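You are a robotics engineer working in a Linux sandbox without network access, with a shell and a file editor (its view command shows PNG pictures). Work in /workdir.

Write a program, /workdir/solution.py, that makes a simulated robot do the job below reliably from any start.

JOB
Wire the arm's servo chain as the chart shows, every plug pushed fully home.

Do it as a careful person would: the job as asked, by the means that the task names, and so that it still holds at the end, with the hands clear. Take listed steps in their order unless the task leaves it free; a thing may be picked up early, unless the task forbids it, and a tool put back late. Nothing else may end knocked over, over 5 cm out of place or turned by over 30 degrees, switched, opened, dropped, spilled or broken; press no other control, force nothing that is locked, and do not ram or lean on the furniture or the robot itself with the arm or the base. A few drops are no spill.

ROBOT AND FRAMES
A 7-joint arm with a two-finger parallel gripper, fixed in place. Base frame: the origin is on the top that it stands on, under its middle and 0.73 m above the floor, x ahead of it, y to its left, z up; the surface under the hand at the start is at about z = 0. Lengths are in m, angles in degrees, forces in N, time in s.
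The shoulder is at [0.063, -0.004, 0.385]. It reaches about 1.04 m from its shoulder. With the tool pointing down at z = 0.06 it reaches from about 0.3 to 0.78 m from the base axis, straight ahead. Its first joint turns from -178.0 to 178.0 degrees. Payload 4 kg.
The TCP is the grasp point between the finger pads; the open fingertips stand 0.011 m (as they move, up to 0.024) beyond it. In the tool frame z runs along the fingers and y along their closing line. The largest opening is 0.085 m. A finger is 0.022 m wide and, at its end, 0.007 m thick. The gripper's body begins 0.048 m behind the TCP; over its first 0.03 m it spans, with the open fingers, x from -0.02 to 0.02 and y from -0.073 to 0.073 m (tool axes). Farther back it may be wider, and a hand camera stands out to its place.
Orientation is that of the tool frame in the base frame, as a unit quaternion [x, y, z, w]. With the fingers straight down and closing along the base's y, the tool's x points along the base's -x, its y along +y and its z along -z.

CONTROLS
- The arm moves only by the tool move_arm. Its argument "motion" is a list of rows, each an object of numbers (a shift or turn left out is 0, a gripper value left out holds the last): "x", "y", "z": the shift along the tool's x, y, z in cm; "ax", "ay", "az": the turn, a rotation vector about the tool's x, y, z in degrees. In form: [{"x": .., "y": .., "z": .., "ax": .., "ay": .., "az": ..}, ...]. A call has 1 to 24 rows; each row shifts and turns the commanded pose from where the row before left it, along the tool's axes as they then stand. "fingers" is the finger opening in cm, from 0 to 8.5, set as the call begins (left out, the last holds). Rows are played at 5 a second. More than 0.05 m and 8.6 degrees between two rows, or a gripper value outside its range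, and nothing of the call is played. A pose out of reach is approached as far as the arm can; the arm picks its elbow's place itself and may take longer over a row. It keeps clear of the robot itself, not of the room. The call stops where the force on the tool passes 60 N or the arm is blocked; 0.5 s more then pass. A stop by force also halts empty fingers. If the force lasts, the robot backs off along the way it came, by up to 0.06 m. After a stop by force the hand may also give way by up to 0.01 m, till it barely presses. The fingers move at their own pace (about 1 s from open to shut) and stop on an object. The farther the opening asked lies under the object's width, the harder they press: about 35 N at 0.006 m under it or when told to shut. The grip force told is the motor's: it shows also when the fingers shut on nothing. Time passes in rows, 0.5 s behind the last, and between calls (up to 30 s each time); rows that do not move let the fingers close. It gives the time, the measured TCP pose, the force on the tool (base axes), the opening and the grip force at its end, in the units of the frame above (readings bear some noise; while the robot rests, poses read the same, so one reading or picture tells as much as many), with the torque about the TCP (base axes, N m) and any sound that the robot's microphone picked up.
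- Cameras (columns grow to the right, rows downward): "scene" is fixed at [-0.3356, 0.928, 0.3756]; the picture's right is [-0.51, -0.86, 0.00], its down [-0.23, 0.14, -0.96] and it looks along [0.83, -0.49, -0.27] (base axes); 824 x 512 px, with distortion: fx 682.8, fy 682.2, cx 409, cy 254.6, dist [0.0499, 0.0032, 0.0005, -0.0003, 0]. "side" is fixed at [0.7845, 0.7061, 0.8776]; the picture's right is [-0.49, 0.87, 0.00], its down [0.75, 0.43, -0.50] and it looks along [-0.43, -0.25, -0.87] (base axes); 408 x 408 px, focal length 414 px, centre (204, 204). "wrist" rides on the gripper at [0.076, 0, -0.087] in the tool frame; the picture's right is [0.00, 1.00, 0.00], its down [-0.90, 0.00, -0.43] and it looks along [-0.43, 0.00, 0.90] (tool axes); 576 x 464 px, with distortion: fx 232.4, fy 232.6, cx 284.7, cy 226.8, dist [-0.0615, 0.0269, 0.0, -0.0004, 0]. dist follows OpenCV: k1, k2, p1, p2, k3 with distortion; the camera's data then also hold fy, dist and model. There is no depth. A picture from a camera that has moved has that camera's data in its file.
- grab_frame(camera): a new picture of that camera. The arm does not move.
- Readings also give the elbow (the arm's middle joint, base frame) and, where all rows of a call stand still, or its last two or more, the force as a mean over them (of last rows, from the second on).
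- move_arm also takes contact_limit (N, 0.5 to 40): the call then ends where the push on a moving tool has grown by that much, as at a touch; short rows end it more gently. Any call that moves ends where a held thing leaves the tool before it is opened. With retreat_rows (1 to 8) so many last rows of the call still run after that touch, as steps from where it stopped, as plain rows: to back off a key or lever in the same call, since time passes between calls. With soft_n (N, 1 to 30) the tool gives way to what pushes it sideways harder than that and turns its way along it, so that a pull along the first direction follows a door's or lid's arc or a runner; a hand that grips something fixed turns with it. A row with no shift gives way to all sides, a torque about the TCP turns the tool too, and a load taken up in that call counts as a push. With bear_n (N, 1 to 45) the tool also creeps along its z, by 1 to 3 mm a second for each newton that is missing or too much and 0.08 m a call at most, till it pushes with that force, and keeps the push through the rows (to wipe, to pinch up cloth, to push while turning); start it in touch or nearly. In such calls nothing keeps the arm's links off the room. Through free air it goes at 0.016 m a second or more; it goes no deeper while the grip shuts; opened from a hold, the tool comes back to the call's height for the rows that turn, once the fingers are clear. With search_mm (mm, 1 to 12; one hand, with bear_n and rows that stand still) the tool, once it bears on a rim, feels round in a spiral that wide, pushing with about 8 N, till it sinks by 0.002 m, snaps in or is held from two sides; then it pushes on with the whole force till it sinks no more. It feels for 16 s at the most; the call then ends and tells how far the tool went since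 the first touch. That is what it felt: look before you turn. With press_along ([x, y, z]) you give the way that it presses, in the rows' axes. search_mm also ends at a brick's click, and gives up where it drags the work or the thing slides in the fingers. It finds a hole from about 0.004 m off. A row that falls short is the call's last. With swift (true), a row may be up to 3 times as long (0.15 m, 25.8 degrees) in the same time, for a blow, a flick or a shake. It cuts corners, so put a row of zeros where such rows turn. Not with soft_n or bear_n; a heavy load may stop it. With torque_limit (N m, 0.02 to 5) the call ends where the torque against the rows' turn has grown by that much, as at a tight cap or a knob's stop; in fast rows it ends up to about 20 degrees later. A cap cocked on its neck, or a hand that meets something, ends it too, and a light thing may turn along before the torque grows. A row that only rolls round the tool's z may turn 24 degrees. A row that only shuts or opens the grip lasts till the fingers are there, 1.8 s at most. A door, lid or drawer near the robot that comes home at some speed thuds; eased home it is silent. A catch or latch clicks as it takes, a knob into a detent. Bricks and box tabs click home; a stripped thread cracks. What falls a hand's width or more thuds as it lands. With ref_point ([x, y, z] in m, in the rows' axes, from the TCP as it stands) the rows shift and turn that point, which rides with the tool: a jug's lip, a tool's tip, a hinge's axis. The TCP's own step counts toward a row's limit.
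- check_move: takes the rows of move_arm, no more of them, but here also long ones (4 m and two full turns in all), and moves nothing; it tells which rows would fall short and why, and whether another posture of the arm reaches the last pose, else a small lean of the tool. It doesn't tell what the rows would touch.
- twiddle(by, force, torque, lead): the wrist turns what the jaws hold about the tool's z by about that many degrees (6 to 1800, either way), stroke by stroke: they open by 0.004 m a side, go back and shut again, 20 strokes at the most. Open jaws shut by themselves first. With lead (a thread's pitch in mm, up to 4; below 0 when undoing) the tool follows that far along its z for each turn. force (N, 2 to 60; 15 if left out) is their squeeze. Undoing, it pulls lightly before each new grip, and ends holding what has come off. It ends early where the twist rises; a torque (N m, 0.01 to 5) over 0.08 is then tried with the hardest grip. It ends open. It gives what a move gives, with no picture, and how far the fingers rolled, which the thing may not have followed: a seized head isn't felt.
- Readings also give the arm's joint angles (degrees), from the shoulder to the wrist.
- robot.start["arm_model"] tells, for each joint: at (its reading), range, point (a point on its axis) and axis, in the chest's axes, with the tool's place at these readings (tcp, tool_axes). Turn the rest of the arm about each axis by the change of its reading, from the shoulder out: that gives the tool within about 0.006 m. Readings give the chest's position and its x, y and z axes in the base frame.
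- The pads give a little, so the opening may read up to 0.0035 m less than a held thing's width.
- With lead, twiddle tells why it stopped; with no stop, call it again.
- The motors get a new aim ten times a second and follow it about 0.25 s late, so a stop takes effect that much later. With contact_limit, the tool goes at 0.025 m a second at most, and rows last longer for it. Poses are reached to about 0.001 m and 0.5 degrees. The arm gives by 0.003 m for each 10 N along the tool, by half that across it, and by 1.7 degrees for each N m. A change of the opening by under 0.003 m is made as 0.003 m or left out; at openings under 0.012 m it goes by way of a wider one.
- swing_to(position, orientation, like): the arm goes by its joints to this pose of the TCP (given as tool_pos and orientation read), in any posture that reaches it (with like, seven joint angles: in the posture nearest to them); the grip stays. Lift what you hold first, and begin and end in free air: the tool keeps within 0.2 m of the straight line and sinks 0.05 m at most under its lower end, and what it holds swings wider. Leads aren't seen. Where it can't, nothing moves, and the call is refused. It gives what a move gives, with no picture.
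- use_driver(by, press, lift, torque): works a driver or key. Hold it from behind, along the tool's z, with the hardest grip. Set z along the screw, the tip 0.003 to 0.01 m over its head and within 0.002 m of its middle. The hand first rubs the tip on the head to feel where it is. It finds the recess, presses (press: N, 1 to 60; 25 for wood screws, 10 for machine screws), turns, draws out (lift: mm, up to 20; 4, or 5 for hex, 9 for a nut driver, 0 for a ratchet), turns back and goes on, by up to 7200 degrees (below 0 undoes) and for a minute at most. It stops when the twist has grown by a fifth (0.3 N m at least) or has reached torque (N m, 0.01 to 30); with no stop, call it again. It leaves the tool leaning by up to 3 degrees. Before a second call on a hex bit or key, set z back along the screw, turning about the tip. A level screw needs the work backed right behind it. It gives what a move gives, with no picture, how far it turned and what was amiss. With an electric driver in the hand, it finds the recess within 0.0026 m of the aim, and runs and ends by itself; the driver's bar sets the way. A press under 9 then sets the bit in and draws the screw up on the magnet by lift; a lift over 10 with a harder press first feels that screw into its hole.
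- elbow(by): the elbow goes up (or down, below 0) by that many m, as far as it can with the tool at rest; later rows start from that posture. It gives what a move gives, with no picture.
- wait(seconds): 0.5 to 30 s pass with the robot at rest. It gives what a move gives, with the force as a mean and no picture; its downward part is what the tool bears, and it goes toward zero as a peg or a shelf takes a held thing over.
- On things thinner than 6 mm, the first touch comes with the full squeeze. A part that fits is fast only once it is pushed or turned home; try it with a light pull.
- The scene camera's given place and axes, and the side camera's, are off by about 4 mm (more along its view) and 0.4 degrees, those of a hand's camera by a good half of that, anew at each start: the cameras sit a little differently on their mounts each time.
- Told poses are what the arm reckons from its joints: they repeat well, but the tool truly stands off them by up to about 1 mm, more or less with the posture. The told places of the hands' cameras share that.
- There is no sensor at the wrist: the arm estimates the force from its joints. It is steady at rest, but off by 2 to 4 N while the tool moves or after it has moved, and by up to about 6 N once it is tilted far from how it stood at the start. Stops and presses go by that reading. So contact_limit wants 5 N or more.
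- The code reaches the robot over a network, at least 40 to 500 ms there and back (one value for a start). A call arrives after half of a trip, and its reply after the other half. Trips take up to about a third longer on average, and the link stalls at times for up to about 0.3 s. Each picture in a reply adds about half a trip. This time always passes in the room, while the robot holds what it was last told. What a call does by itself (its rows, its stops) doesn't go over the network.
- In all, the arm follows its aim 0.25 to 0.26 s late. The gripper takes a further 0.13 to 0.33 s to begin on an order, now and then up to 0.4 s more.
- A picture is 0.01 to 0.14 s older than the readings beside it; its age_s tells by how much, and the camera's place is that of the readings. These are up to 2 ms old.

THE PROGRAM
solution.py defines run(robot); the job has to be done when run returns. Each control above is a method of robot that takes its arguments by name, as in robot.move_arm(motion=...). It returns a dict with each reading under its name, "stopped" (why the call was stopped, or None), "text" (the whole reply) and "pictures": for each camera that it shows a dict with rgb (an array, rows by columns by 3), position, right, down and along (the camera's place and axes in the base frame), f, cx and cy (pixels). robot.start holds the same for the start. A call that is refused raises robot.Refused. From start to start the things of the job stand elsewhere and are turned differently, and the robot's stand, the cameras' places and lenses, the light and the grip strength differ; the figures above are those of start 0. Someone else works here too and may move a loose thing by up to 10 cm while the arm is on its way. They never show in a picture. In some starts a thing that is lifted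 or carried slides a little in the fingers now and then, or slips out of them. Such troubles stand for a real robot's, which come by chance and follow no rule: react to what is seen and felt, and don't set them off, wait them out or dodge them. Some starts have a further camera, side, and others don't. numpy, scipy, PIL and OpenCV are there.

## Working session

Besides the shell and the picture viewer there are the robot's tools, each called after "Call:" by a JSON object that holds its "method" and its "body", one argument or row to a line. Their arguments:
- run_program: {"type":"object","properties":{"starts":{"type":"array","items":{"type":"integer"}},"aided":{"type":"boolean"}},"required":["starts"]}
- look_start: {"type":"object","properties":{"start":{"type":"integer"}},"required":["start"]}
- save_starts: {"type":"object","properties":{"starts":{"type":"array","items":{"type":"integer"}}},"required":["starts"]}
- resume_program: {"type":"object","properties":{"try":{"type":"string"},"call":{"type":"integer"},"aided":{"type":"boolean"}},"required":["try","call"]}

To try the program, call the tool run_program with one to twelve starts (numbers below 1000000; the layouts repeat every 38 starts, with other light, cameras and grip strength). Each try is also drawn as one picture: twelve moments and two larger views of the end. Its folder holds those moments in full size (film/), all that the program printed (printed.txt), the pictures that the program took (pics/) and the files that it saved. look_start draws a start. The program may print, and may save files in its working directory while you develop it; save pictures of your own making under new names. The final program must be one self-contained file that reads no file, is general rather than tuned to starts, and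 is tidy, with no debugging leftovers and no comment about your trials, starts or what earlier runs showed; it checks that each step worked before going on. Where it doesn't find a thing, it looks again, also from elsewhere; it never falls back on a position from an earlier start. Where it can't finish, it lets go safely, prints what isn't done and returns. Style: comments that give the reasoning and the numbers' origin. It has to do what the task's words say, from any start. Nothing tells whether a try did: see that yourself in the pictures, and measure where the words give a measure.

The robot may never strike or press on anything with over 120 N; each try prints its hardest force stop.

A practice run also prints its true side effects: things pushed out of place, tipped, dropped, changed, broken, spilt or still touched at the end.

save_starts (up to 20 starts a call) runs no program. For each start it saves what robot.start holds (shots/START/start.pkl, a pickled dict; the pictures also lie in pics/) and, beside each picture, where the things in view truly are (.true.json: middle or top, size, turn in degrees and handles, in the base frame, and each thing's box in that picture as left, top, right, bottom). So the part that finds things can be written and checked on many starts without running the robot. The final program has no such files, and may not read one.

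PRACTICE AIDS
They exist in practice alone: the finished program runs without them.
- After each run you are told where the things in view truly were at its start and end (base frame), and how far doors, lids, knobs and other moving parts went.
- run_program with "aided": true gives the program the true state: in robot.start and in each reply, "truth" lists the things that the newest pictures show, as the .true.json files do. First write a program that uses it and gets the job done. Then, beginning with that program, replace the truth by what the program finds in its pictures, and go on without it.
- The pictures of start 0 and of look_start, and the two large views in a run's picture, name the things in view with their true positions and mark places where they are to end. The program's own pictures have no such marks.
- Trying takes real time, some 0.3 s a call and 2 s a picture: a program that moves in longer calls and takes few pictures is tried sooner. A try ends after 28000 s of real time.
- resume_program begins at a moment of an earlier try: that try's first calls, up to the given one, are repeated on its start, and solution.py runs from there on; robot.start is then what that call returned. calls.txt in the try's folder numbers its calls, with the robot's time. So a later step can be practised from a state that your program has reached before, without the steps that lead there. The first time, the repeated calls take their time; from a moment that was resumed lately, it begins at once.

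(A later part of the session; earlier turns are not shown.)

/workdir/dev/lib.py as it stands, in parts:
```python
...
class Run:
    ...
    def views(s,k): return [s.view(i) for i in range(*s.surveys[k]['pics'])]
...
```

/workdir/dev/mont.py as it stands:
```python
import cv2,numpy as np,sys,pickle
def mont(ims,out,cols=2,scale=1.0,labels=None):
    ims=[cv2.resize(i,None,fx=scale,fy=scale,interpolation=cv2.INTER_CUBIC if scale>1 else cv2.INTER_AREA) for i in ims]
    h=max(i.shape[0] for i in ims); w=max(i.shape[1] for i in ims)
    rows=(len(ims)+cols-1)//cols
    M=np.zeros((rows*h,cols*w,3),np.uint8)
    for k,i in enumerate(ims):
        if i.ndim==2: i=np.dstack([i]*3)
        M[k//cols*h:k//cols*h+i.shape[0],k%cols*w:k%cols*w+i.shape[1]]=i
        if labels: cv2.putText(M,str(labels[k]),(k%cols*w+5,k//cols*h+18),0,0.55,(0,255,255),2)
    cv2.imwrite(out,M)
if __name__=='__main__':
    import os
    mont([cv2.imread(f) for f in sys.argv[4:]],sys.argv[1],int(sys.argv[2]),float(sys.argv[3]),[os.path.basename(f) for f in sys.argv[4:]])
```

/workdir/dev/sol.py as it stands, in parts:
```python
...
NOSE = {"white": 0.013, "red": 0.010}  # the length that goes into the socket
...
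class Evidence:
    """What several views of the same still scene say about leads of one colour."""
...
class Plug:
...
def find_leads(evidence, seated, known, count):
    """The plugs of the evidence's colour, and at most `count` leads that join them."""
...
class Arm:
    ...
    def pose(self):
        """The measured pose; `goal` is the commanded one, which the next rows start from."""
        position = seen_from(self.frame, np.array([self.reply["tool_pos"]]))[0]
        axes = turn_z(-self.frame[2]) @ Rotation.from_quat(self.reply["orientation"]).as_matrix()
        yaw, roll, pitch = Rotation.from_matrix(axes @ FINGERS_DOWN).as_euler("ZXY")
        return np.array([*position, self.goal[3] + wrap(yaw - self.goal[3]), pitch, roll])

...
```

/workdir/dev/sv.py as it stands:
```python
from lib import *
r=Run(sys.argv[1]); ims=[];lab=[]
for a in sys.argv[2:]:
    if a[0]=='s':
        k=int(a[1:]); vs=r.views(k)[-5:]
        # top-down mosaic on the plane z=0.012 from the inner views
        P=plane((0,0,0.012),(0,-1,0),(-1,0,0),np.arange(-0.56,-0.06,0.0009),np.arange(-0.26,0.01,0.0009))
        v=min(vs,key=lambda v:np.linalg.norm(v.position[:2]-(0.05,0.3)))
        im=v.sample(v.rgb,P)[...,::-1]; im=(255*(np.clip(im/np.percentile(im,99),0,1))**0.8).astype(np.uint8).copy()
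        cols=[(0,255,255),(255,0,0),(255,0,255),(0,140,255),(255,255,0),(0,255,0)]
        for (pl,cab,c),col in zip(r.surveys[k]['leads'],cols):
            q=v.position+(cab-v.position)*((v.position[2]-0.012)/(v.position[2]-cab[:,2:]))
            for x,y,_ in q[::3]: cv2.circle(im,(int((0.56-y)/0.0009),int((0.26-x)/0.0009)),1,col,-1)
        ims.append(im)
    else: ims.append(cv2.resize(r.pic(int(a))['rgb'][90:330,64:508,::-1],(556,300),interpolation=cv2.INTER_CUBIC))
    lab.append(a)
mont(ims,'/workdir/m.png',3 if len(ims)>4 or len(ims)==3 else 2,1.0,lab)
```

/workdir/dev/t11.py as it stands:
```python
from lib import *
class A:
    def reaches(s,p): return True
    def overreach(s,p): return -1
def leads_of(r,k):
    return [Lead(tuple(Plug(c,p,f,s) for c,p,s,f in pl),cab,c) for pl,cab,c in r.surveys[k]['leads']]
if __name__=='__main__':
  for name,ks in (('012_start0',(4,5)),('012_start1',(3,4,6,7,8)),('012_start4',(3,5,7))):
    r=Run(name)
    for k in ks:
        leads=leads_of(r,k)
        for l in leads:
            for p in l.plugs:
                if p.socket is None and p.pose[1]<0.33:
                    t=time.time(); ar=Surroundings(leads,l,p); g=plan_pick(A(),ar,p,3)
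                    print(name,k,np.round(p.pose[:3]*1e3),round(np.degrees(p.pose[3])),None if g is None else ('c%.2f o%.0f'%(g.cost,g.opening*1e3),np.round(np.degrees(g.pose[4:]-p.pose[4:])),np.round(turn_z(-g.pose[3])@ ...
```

View /workdir/m.png

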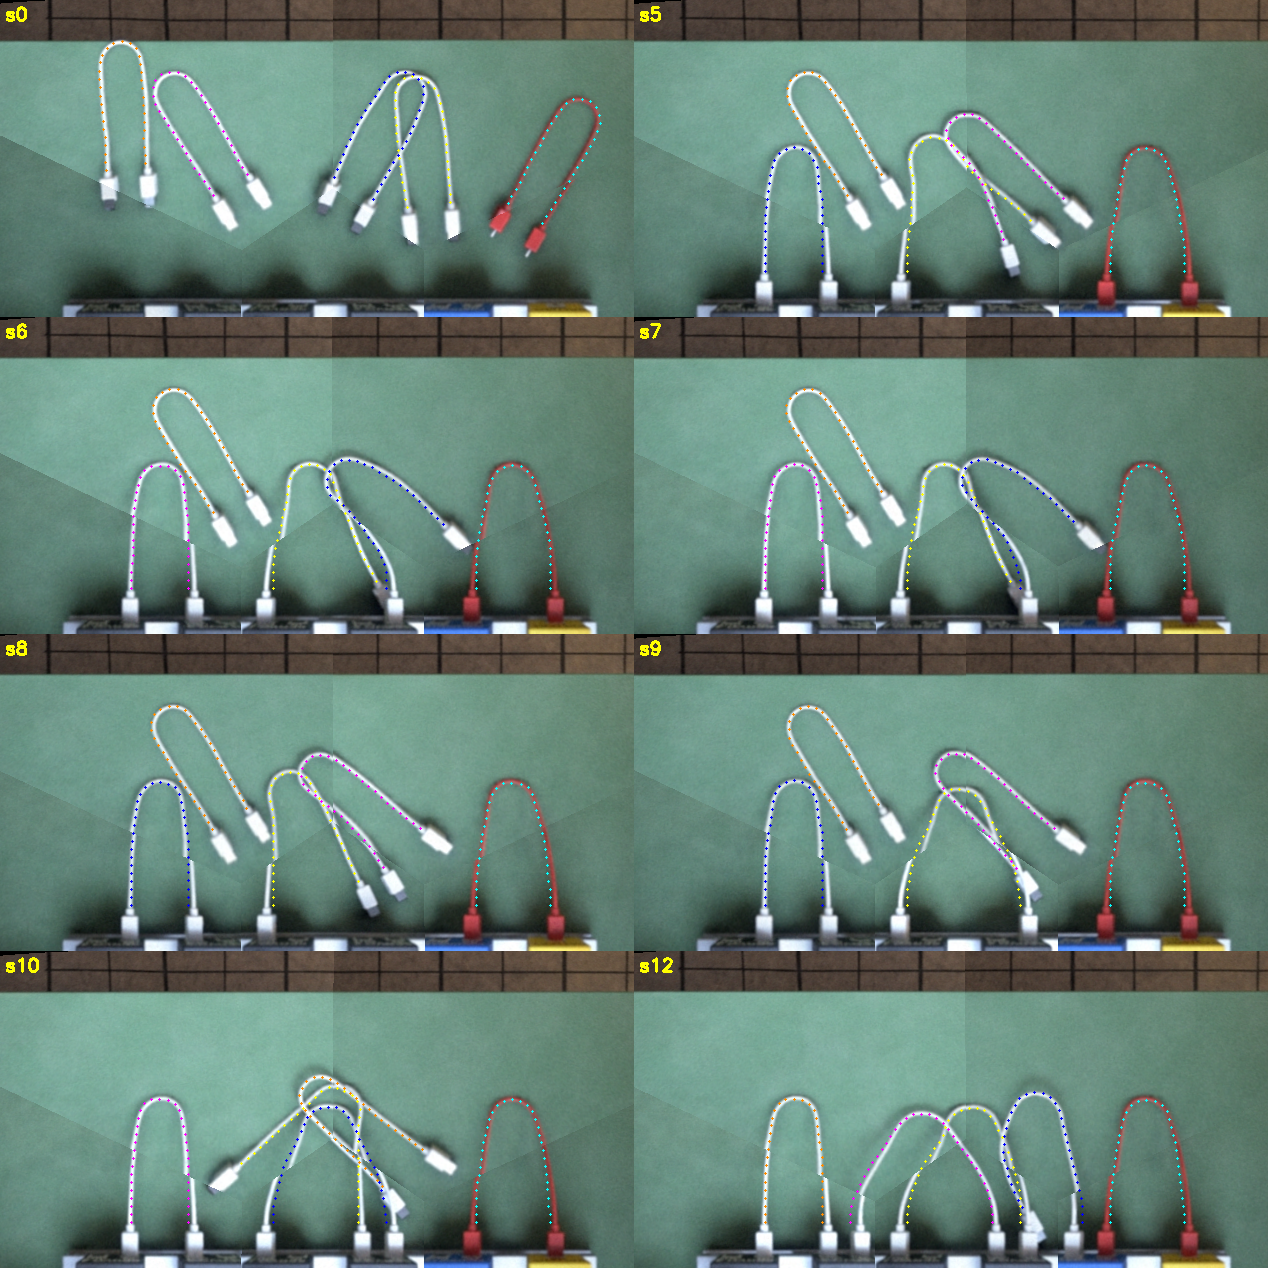

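```bash
cd /workdir/dev; grep -v '   mv' ../runs/029_start121/trace.txt | grep -v close | cut -c1-110 | grep -B3 -A9 'next 9' | head -16;  grep -v '   mv' ../runs/029_start120/trace.txt | grep -B1 'next [98]' | cut -c1-60; python top.py 029_start121 8 9 10 11 029_start120 8 9 10 11
```

```text
 416.5  take p0 r0 o32 c-0.0 w16.0
 428.3  home
 444.3 survey 8 pics 70 75 cpu 13 q3=8 costs [7, 7, 7, 9, 8] [[4, 7], [3, 6], [2, 5], [0, 1]] gaps 1:0.5/0.91 
 444.3 next 9<-(58 597 8|-6)
 467.6  take p-6 r0 o32 c0.9 w16.0
 479.9  home
 495.5 survey 9 pics 78 83 cpu 12 q3=3 costs [7, 8, 8, 8, 9] [[4, 7], [2, 5], [3, 6], [9], [0, 1]] gaps 1:1.5/
 495.5 next 8<-(43 547 8|-54)
 521.7  take p0 r-8 o25 c0.6 w16.0
 532.7  !stop4
 539.2  shifted to (81.9 527.2 188.5|-54 -0 -8)
 578.0 survey 10 pics 85 95 cpu 32 q3=16 costs [7, 7, 8, 9] [[2, 5], [3, 6], [4, 7], [0, 1]] gaps 1:2.0/0.91 0
 578.0  re1L4
 123.5 survey 2 pics 22 27 cpu 11 q3=-4 costs [6, 7, 7, 10, 
 123.5 next 9<-(155 491 8|-0)
--
 477.6 survey 9 pics 77 82 cpu 13 q3=0 costs [7, 7, 7, 10, 9
 477.6 next 9<-(139 505 8|-1)
--
 522.7 survey 10 pics 84 89 cpu 11 q3=-4 costs [7, 7, 8, 10,
 522.7 next 8<-(154 442 8|3)
--
 575.7 survey 11 pics 92 97 cpu 12 q3=-1 costs [7, 7, 8, 8, 
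 575.7 next 9<-(107 531 8|-53)
--
 622.0 survey 12 pics 99 104 cpu 14 q3=-21 costs [7, 7, 8, 8
 622.0 next 9<-(90 516 8|-52)
```

View /workdir/m.png

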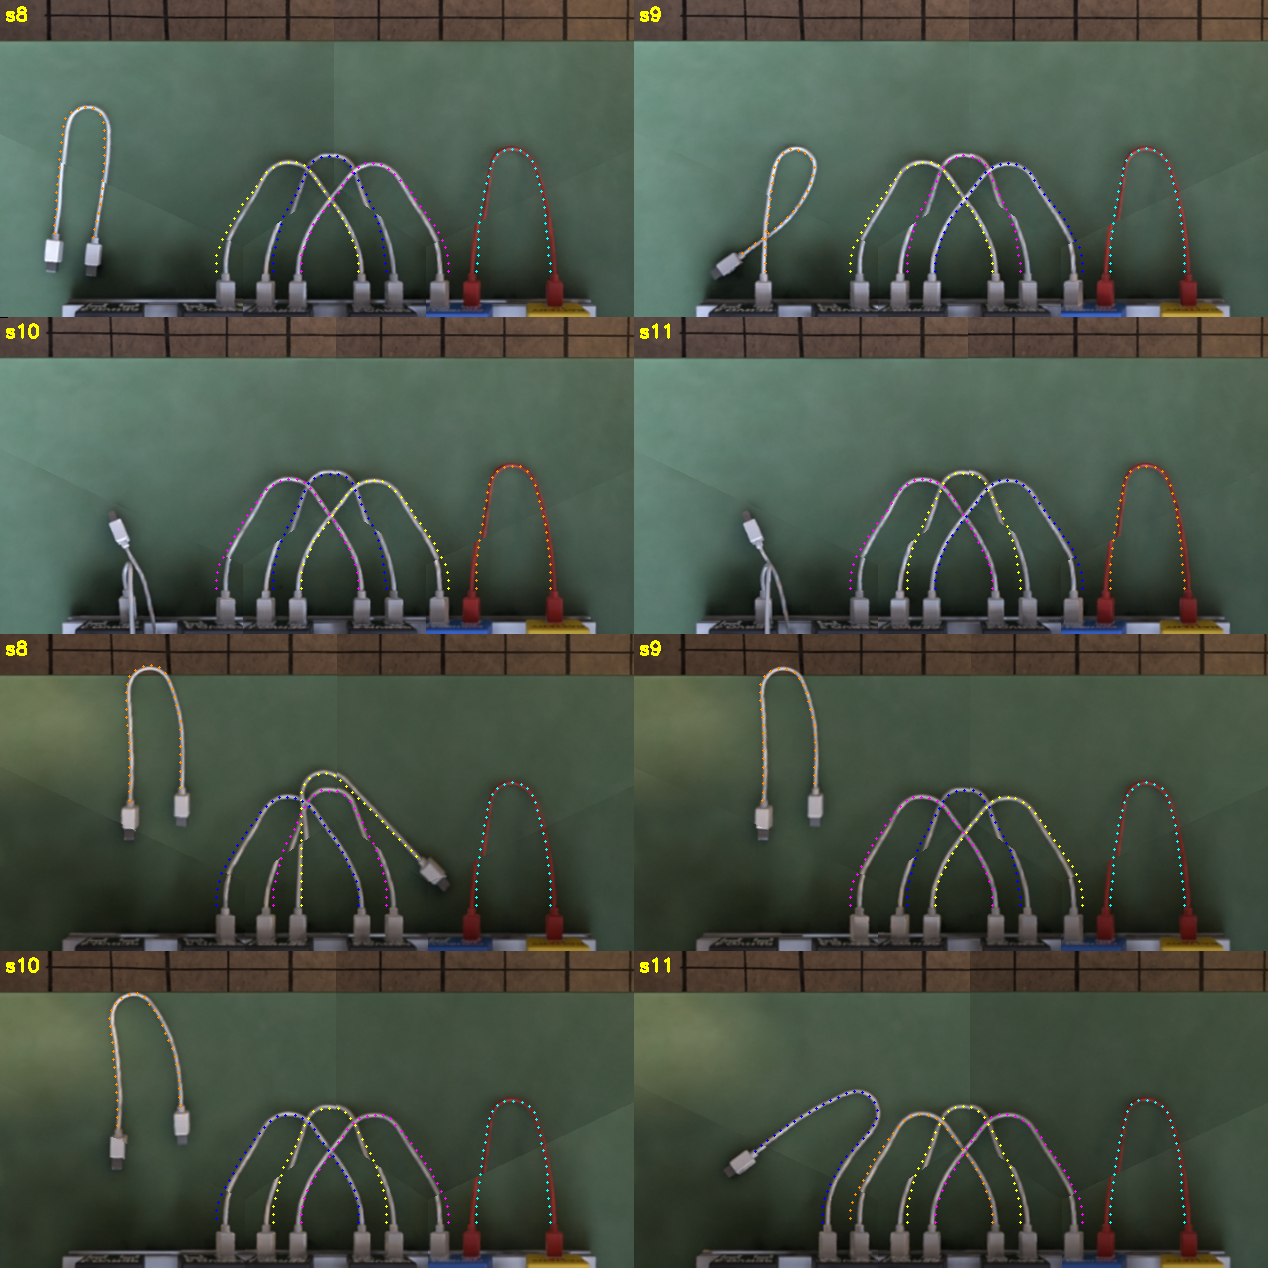

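```bash
cd /workdir/dev; cat > t35.py <<'EOF'
from lib import *
from t11 import *
r=Run('029_start120')
for k in (2,9,11,12):
    for c in NOSE:
        ev=Evidence(r.views(k)[:5],c)
        seated=[Plug(cc,p,socket=s) for s,(cc,p) in r.surveys[k]['seated'].items() if cc==c]
        plugs,leads=find_leads(ev,seated,[],4 if c=='white' else 1)
        print(k,c,[(np.round(p.pose[:3]*1e3),np.round(np.degrees(p.pose[3:])),round(float(p.fit),2)) for p in plugs if not any(p in l.plugs for l in leads)])
EOF
python t35.py; grep -A3 'next 9' ../runs/029_start120/trace.txt | cut -c1-100
```

```text
2 white [(array([  9., 523.,  34.]), array([90., 11.,  6.]), 0.65), (array([ 238., -142.,    8.]), array([20.,  0.,  0.]), 0.62)]
2 red []
9 white [(array([  9., 525.,  33.]), array([90., 14.,  4.]), 0.69), (array([ 239., -139.,   10.]), array([ 17.,  10., -15.]), 0.64)]
9 red []
11 white [(array([ 239., -137.,   12.]), array([ 18.,  10., -27.]), 0.64), (array([  9., 526.,  31.]), array([89.,  8.,  4.]), 0.61)]
11 red []
12 white [(array([  3., 532.,  26.]), array([59.,  6.,  1.]), 0.71), (array([ 239., -143.,    8.]), array([21.,  0.,  0.]), 0.62)]
12 red []
 123.5 next 9<-(155 491 8|-0)
 138.7  close (154.6 490.5 7.5|-0 0 0) pics 27
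 145.7  take p0 r0 o32 c0.0 w15.9
 157.2  shifted to (157.7 490.5 190.1|-0 0 0)
--
 477.6 next 9<-(139 505 8|-1)
 494.4  close (139.5 505.2 7.5|-1 0 0) pics 82
 501.8  take p0 r0 o32 c0.0 w15.9
 513.6  shifted to (142.3 505.4 190.1|-1 0 -0)
--
 575.7 next 9<-(107 531 8|-53)
 593.5  close (107.0 530.5 7.5|-53 0 0) pics 97
 600.4  take p0 r0 o32 c0.0 w15.9
 612.0  shifted to (108.9 528.5 190.1|-53 0 -0)
--
 622.0 next 9<-(90 516 8|-52)
 640.5  close (90.0 515.9 7.5|-52 0 0) pics 104
 647.8  take p0 r0 o32 c-0.0 w15.9
 654.9    mv (20.9 502.4 62.9|-0 -0 0) at (24.2 502.9 63.3|0 -1 0) F [ 4.8 -0.8 -1.8] w 15.9  
```

```bash
cd /workdir/dev; grep -v '   mv' ../runs/029_start115/trace.txt | grep -v -e close -e AGAIN -e 'stuck[0-9]' -e 'o26 c0.1'| cut -c1-60 | sed -n '/survey 11 /,$p' | tr -s ' ' | cut -d' ' -f2- | sed 's/ pics.*//' | tr '\n' ';' ; python sv.py 029_start115 s11 s12 s13 s19 s20 s21 s22 s23 s24
```

```text
721.6 survey 11;721.6 next 2<-(118 155 8|68);745.9 take p0 r0 o32 c-0.0 w16.0;759.5 home;776.4 survey 12;822.4 survey 13;822.4 next 5<-(33 184 8|28);872.1 survey 14;872.1 next 5<-(25 202 12|27);897.9 shift RETRY the plug is no longer where it was seen p;897.9 plug_in RETRY the plug is no longer where it was seen;909.6 survey 15;909.6 next 5<-(25 202 12|27);926.4 shift RETRY the plug is no longer where it was seen p;940.0 survey 16;940.0 next 5<-(25 202 12|26);985.1 survey 17;survey 18;survey 19;survey 20;survey 21;next 5<-(24 210 17|22);take p0 r-8 o32 c1.5 w3.2;!stop3;shifted to (62.0 246.6 188.8|15 -0 -8);survey 22;next 5<-(27 214 8|13);take p0 r0 o32 c1.3 w3.2;!stop3pop;shifted to (59.9 223.0 189.9|11 0 0);survey 23;next 4<-(30 234 8|24);take p0 r0 o13 c0.6 w3.2;shifted to (72.1 252.3 190.0|26 -0 0);survey 24;next 4<-(63 280 11|16);take p0 r0 o32 c0.0 w16.0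;!stop2;shifted to (50.0 252.8 190.0|16 -0 0);survey 25;next 4<-(101 308 8|47);take p0 r0 o22 c0.5 w16.0;home;survey 26;
```

View /workdir/m.png

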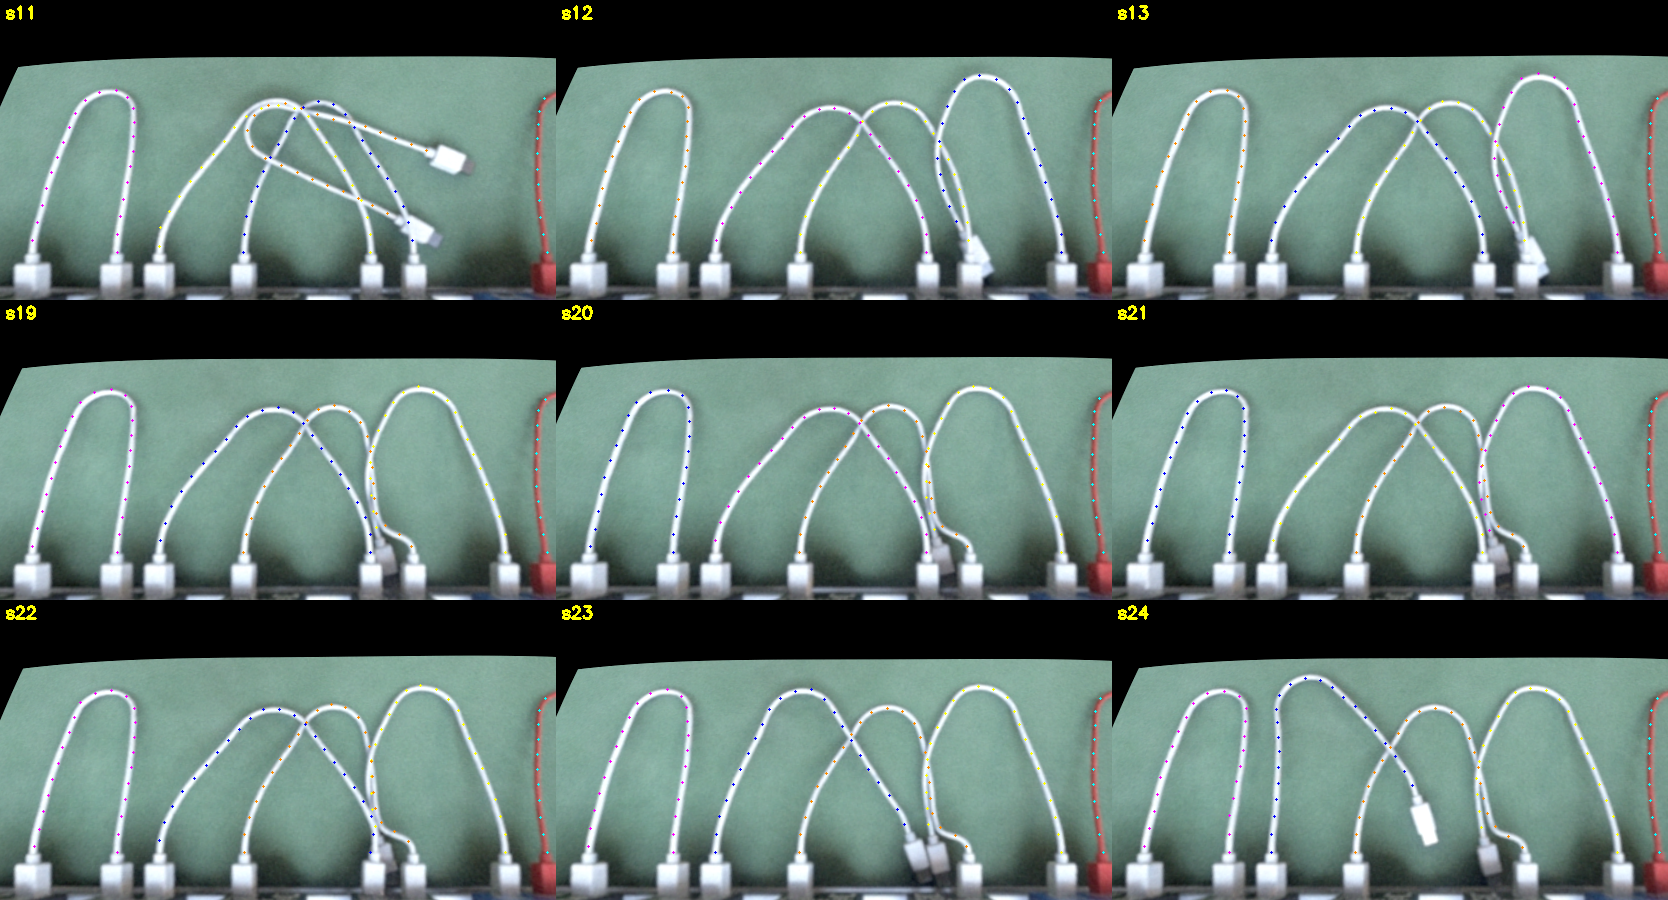

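```bash
cd /workdir; ls; wc -l src/*; cat mk.sh; cat src/a_head.py src/b_view.py
```

```text
dev
m.png
m1.png
mk.sh
pics
runs
shots
solution.py
src
start0
tr.sh
v
  100 src/a_head.py
   61 src/b_view.py
  214 src/c_rail.py
  356 src/d_plugs.py
  163 src/e_arm.py
  308 src/f_plan.py
  545 src/g_job.py
 1747 total
cd /workdir
if [ "$1" = final ]; then cat src/[a-y]_*.py > solution.py; else cat src/[a-y]_*.py dev/hook.py > solution.py; fi
python -m pyflakes solution.py 2>/dev/null; python -c "import ast;ast.parse(open('solution.py').read())"
"""Wire the servo chain: the red lead from the battery's DC to the controller's DC, then
white leads from BUS to 1 IN, 1 OUT to 2 IN, 2 OUT to 3 IN and 3 OUT to 4 IN.

The program finds the rail of modules, measures its sockets and reads the servos'
numbers. Before every plug it looks over the bench again, finds the plugs and follows
their cables in 3D, so that it knows which two belong together and what lies in the
fingers' way. It takes a plug from above, pushes it in level till it snaps, and checks.
The chart sets no order, so the leads are taken such that no loop covers a loose plug.
At the end the plugs are pushed once more, and each cable is followed between its sockets.

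Units are m, N and rad. After the rail is found, all places are in the rail's frame:
its origin is on the bench under the battery's socket, x points out of the modules'
faces, y along the rail towards the servos, z up.
"""
import collections
import functools
import itertools
from dataclasses import dataclass, replace

import cv2
import numpy as np
from scipy import ndimage, optimize, special
from scipy.spatial import distance
from scipy.spatial.transform import Rotation

# The rail's own sizes, as rectified pictures of the hand camera show them.
MODULE_Y = np.array([0.0, 0.105, 0.213, 0.315, 0.417, 0.519])  # battery, controller, servos
MODULE_WIDTH = np.array([0.060, 0.075, 0.064, 0.064, 0.064, 0.064])
MODULE_DEPTH = 0.042
MODULE_TOP = 0.073
RAIL_FRONT = 0.014  # of its foot plate
RAIL_MIDDLE = 0.26
RAIL_HALF = 0.32  # half of its length
SOCKET_Z = 0.042
# The battery has one socket; the controller has DC and BUS, and each servo IN and OUT.
SOCKET_Y = np.concatenate([[0.0], (MODULE_Y[1:, None] + [-0.017, 0.017]).ravel()])
DC_SOCKETS = (0, 1)
BUS_SOCKET = 2

# A lead's own sizes, from the same pictures and from the fingers' opening on it.
BODY_HALF = np.array([0.013, 0.008, 0.0075])  # of a plug: along its axis, across, up
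NOSE = {"white": 0.013, "red": 0.010}  # the length that goes into the socket
SLEEVE_END = 0.021  # from the body's middle to where the cable leaves
CABLE_RADIUS = 0.002
CABLE_LENGTH = 0.335

UP = np.array([0.0, 0.0, 1.0])


class Trouble(Exception):
    """A step failed in a way that the program cannot mend."""


def heading(angle):
    """Level unit vectors for angles about z."""
    return np.stack([np.cos(angle), np.sin(angle), np.zeros_like(angle)], axis=-1)


def wrap(angle):
    """The same angle between -pi and pi."""
    return (angle + np.pi) % (2 * np.pi) - np.pi


def ramp(value, low, high):
    """0 at low, 1 at high, straight in between."""
    return np.clip((value - low) / (high - low), 0.0, 1.0)


def grid(*axes):
    """All combinations of the values along these axes, one to a row."""
    return np.stack(np.meshgrid(*axes, indexing="ij"), axis=-1).reshape(-1, len(axes))


def spread(reach, step):
    """Evenly spaced values from -reach to reach."""
    count = int(round(reach / step))
    return step * np.arange(-count, count + 1)


def placed(poses, points):
    """Points of a model, shape (m, 3), put at level poses (x, y, angle), shape (..., 3)."""
    poses = np.asarray(poses, float)[..., None, :]
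    cos, sin = np.cos(poses[..., 2]), np.sin(poses[..., 2])
    x = poses[..., 0] + cos * points[:, 0] - sin * points[:, 1]
    y = poses[..., 1] + sin * points[:, 0] + cos * points[:, 1]
    return np.stack([x, y, np.broadcast_to(points[:, 2], x.shape)], axis=-1)


def seen_from(poses, points):
    """The inverse of placed: points in the frames of level poses."""
    poses = np.asarray(poses, float)[..., None, :]
    cos, sin = np.cos(poses[..., 2]), np.sin(poses[..., 2])
    dx, dy = points[:, 0] - poses[..., 0], points[:, 1] - poses[..., 1]
    x, y = cos * dx + sin * dy, cos * dy - sin * dx
    return np.stack([x, y, np.broadcast_to(points[:, 2], x.shape)], axis=-1)


def turn_z(angle):
    """The matrix of a turn about z."""
    return Rotation.from_rotvec(angle * UP).as_matrix()


# ---------------------------------------------------------------------------- pictures

# Half of the outline of the gripper in the hand camera, fingers wide open, with a margin
# for the camera's mount: (column - cx) / f and (row - cy) / f, from the middle outwards.
HAND_OUTLINE = np.array([(0.0, 0.66), (0.29, 0.64), (0.44, 0.70), (0.47, 0.58), (0.32, 0.30),
                         (0.32, 0.11), (0.45, 0.11), (0.68, 0.33), (1.08, 0.43), (1.50, 0.80),
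                         (1.50, 1.50), (0.0, 1.50)])


class View:
    """A picture with its camera, in the frame whose base pose is `frame` (x, y, angle).

    `mount` corrects the told camera: a shift and a rotation vector in its own axes.
    """

    def __init__(self, picture, frame=(0.0, 0.0, 0.0), mount=np.zeros(6), on_hand=True):
        self.rgb = np.asarray(picture["rgb"], np.float32)
        told = Rotation.from_matrix([picture["right"], picture["down"], picture["along"]])
        position = np.asarray(picture["position"], float) + told.as_matrix().T @ mount[:3]
        self.position = seen_from(frame, position[None])[0]
        self.axes = (Rotation.from_rotvec(mount[3:]) * told).as_matrix() @ turn_z(frame[2])
        self.focal = np.array([picture["f"], picture.get("fy", picture["f"])])
        self.centre = np.array([picture["cx"], picture["cy"]])
        self.dist = np.asarray(picture.get("dist", np.zeros(5)), float)
        self.clear = np.ones(self.rgb.shape[:2], np.float32)  # 0 where the gripper shows
        if on_hand:
            for side in (-1, 1):
                outline = HAND_OUTLINE * (side, 1) * self.focal + self.centre
                cv2.fillPoly(self.clear, [outline.round().astype(np.int32)], 0.0)

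    def project(self, points):
        """Pixels (column, row) of points; those behind the camera land far outside."""
        local = (np.asarray(points) - self.position) @ self.axes.T
        depth = np.maximum(local[..., 2], 1e-4)
        x, y = np.clip(local[..., 0] / depth, -3, 3), np.clip(local[..., 1] / depth, -3, 3)
        k1, k2, p1, p2, k3 = self.dist
        r2 = x * x + y * y
        radial = 1 + r2 * (k1 + r2 * (k2 + r2 * k3))
        column = x * radial + 2 * p1 * x * y + p2 * (r2 + 2 * x * x)
        row = y * radial + p1 * (r2 + 2 * y * y) + 2 * p2 * x * y
        pixels = np.stack([column, row], axis=-1) * self.focal + self.centre
        return np.where(local[..., 2:] > 1e-3, pixels, -1e4)

    def sample(self, image, points):
        """The values of an image of this view at points, 0 outside the picture."""
        pixels = self.project(points).astype(np.float32)
        flat = pixels.reshape(-1, 2)
        count = len(flat)
        width = 1024  # remap takes no map with a side over 32767
        flat = np.pad(flat, ((0, -count % width), (0, 0))).reshape(-1, width, 2)
        values = cv2.remap(image, flat, None, cv2.INTER_LINEAR)
        layers = image.shape[2:]
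        return values.reshape(-1, *layers)[:count].reshape(pixels.shape[:-1] + layers)


def plane(origin, across, down, columns, rows):
    """Points of a flat patch: origin + columns[i] * across + rows[j] * down, at [j, i]."""
    return (np.asarray(origin, float) + columns[None, :, None] * np.asarray(across, float)
            + rows[:, None, None] * np.asarray(down, float))
```

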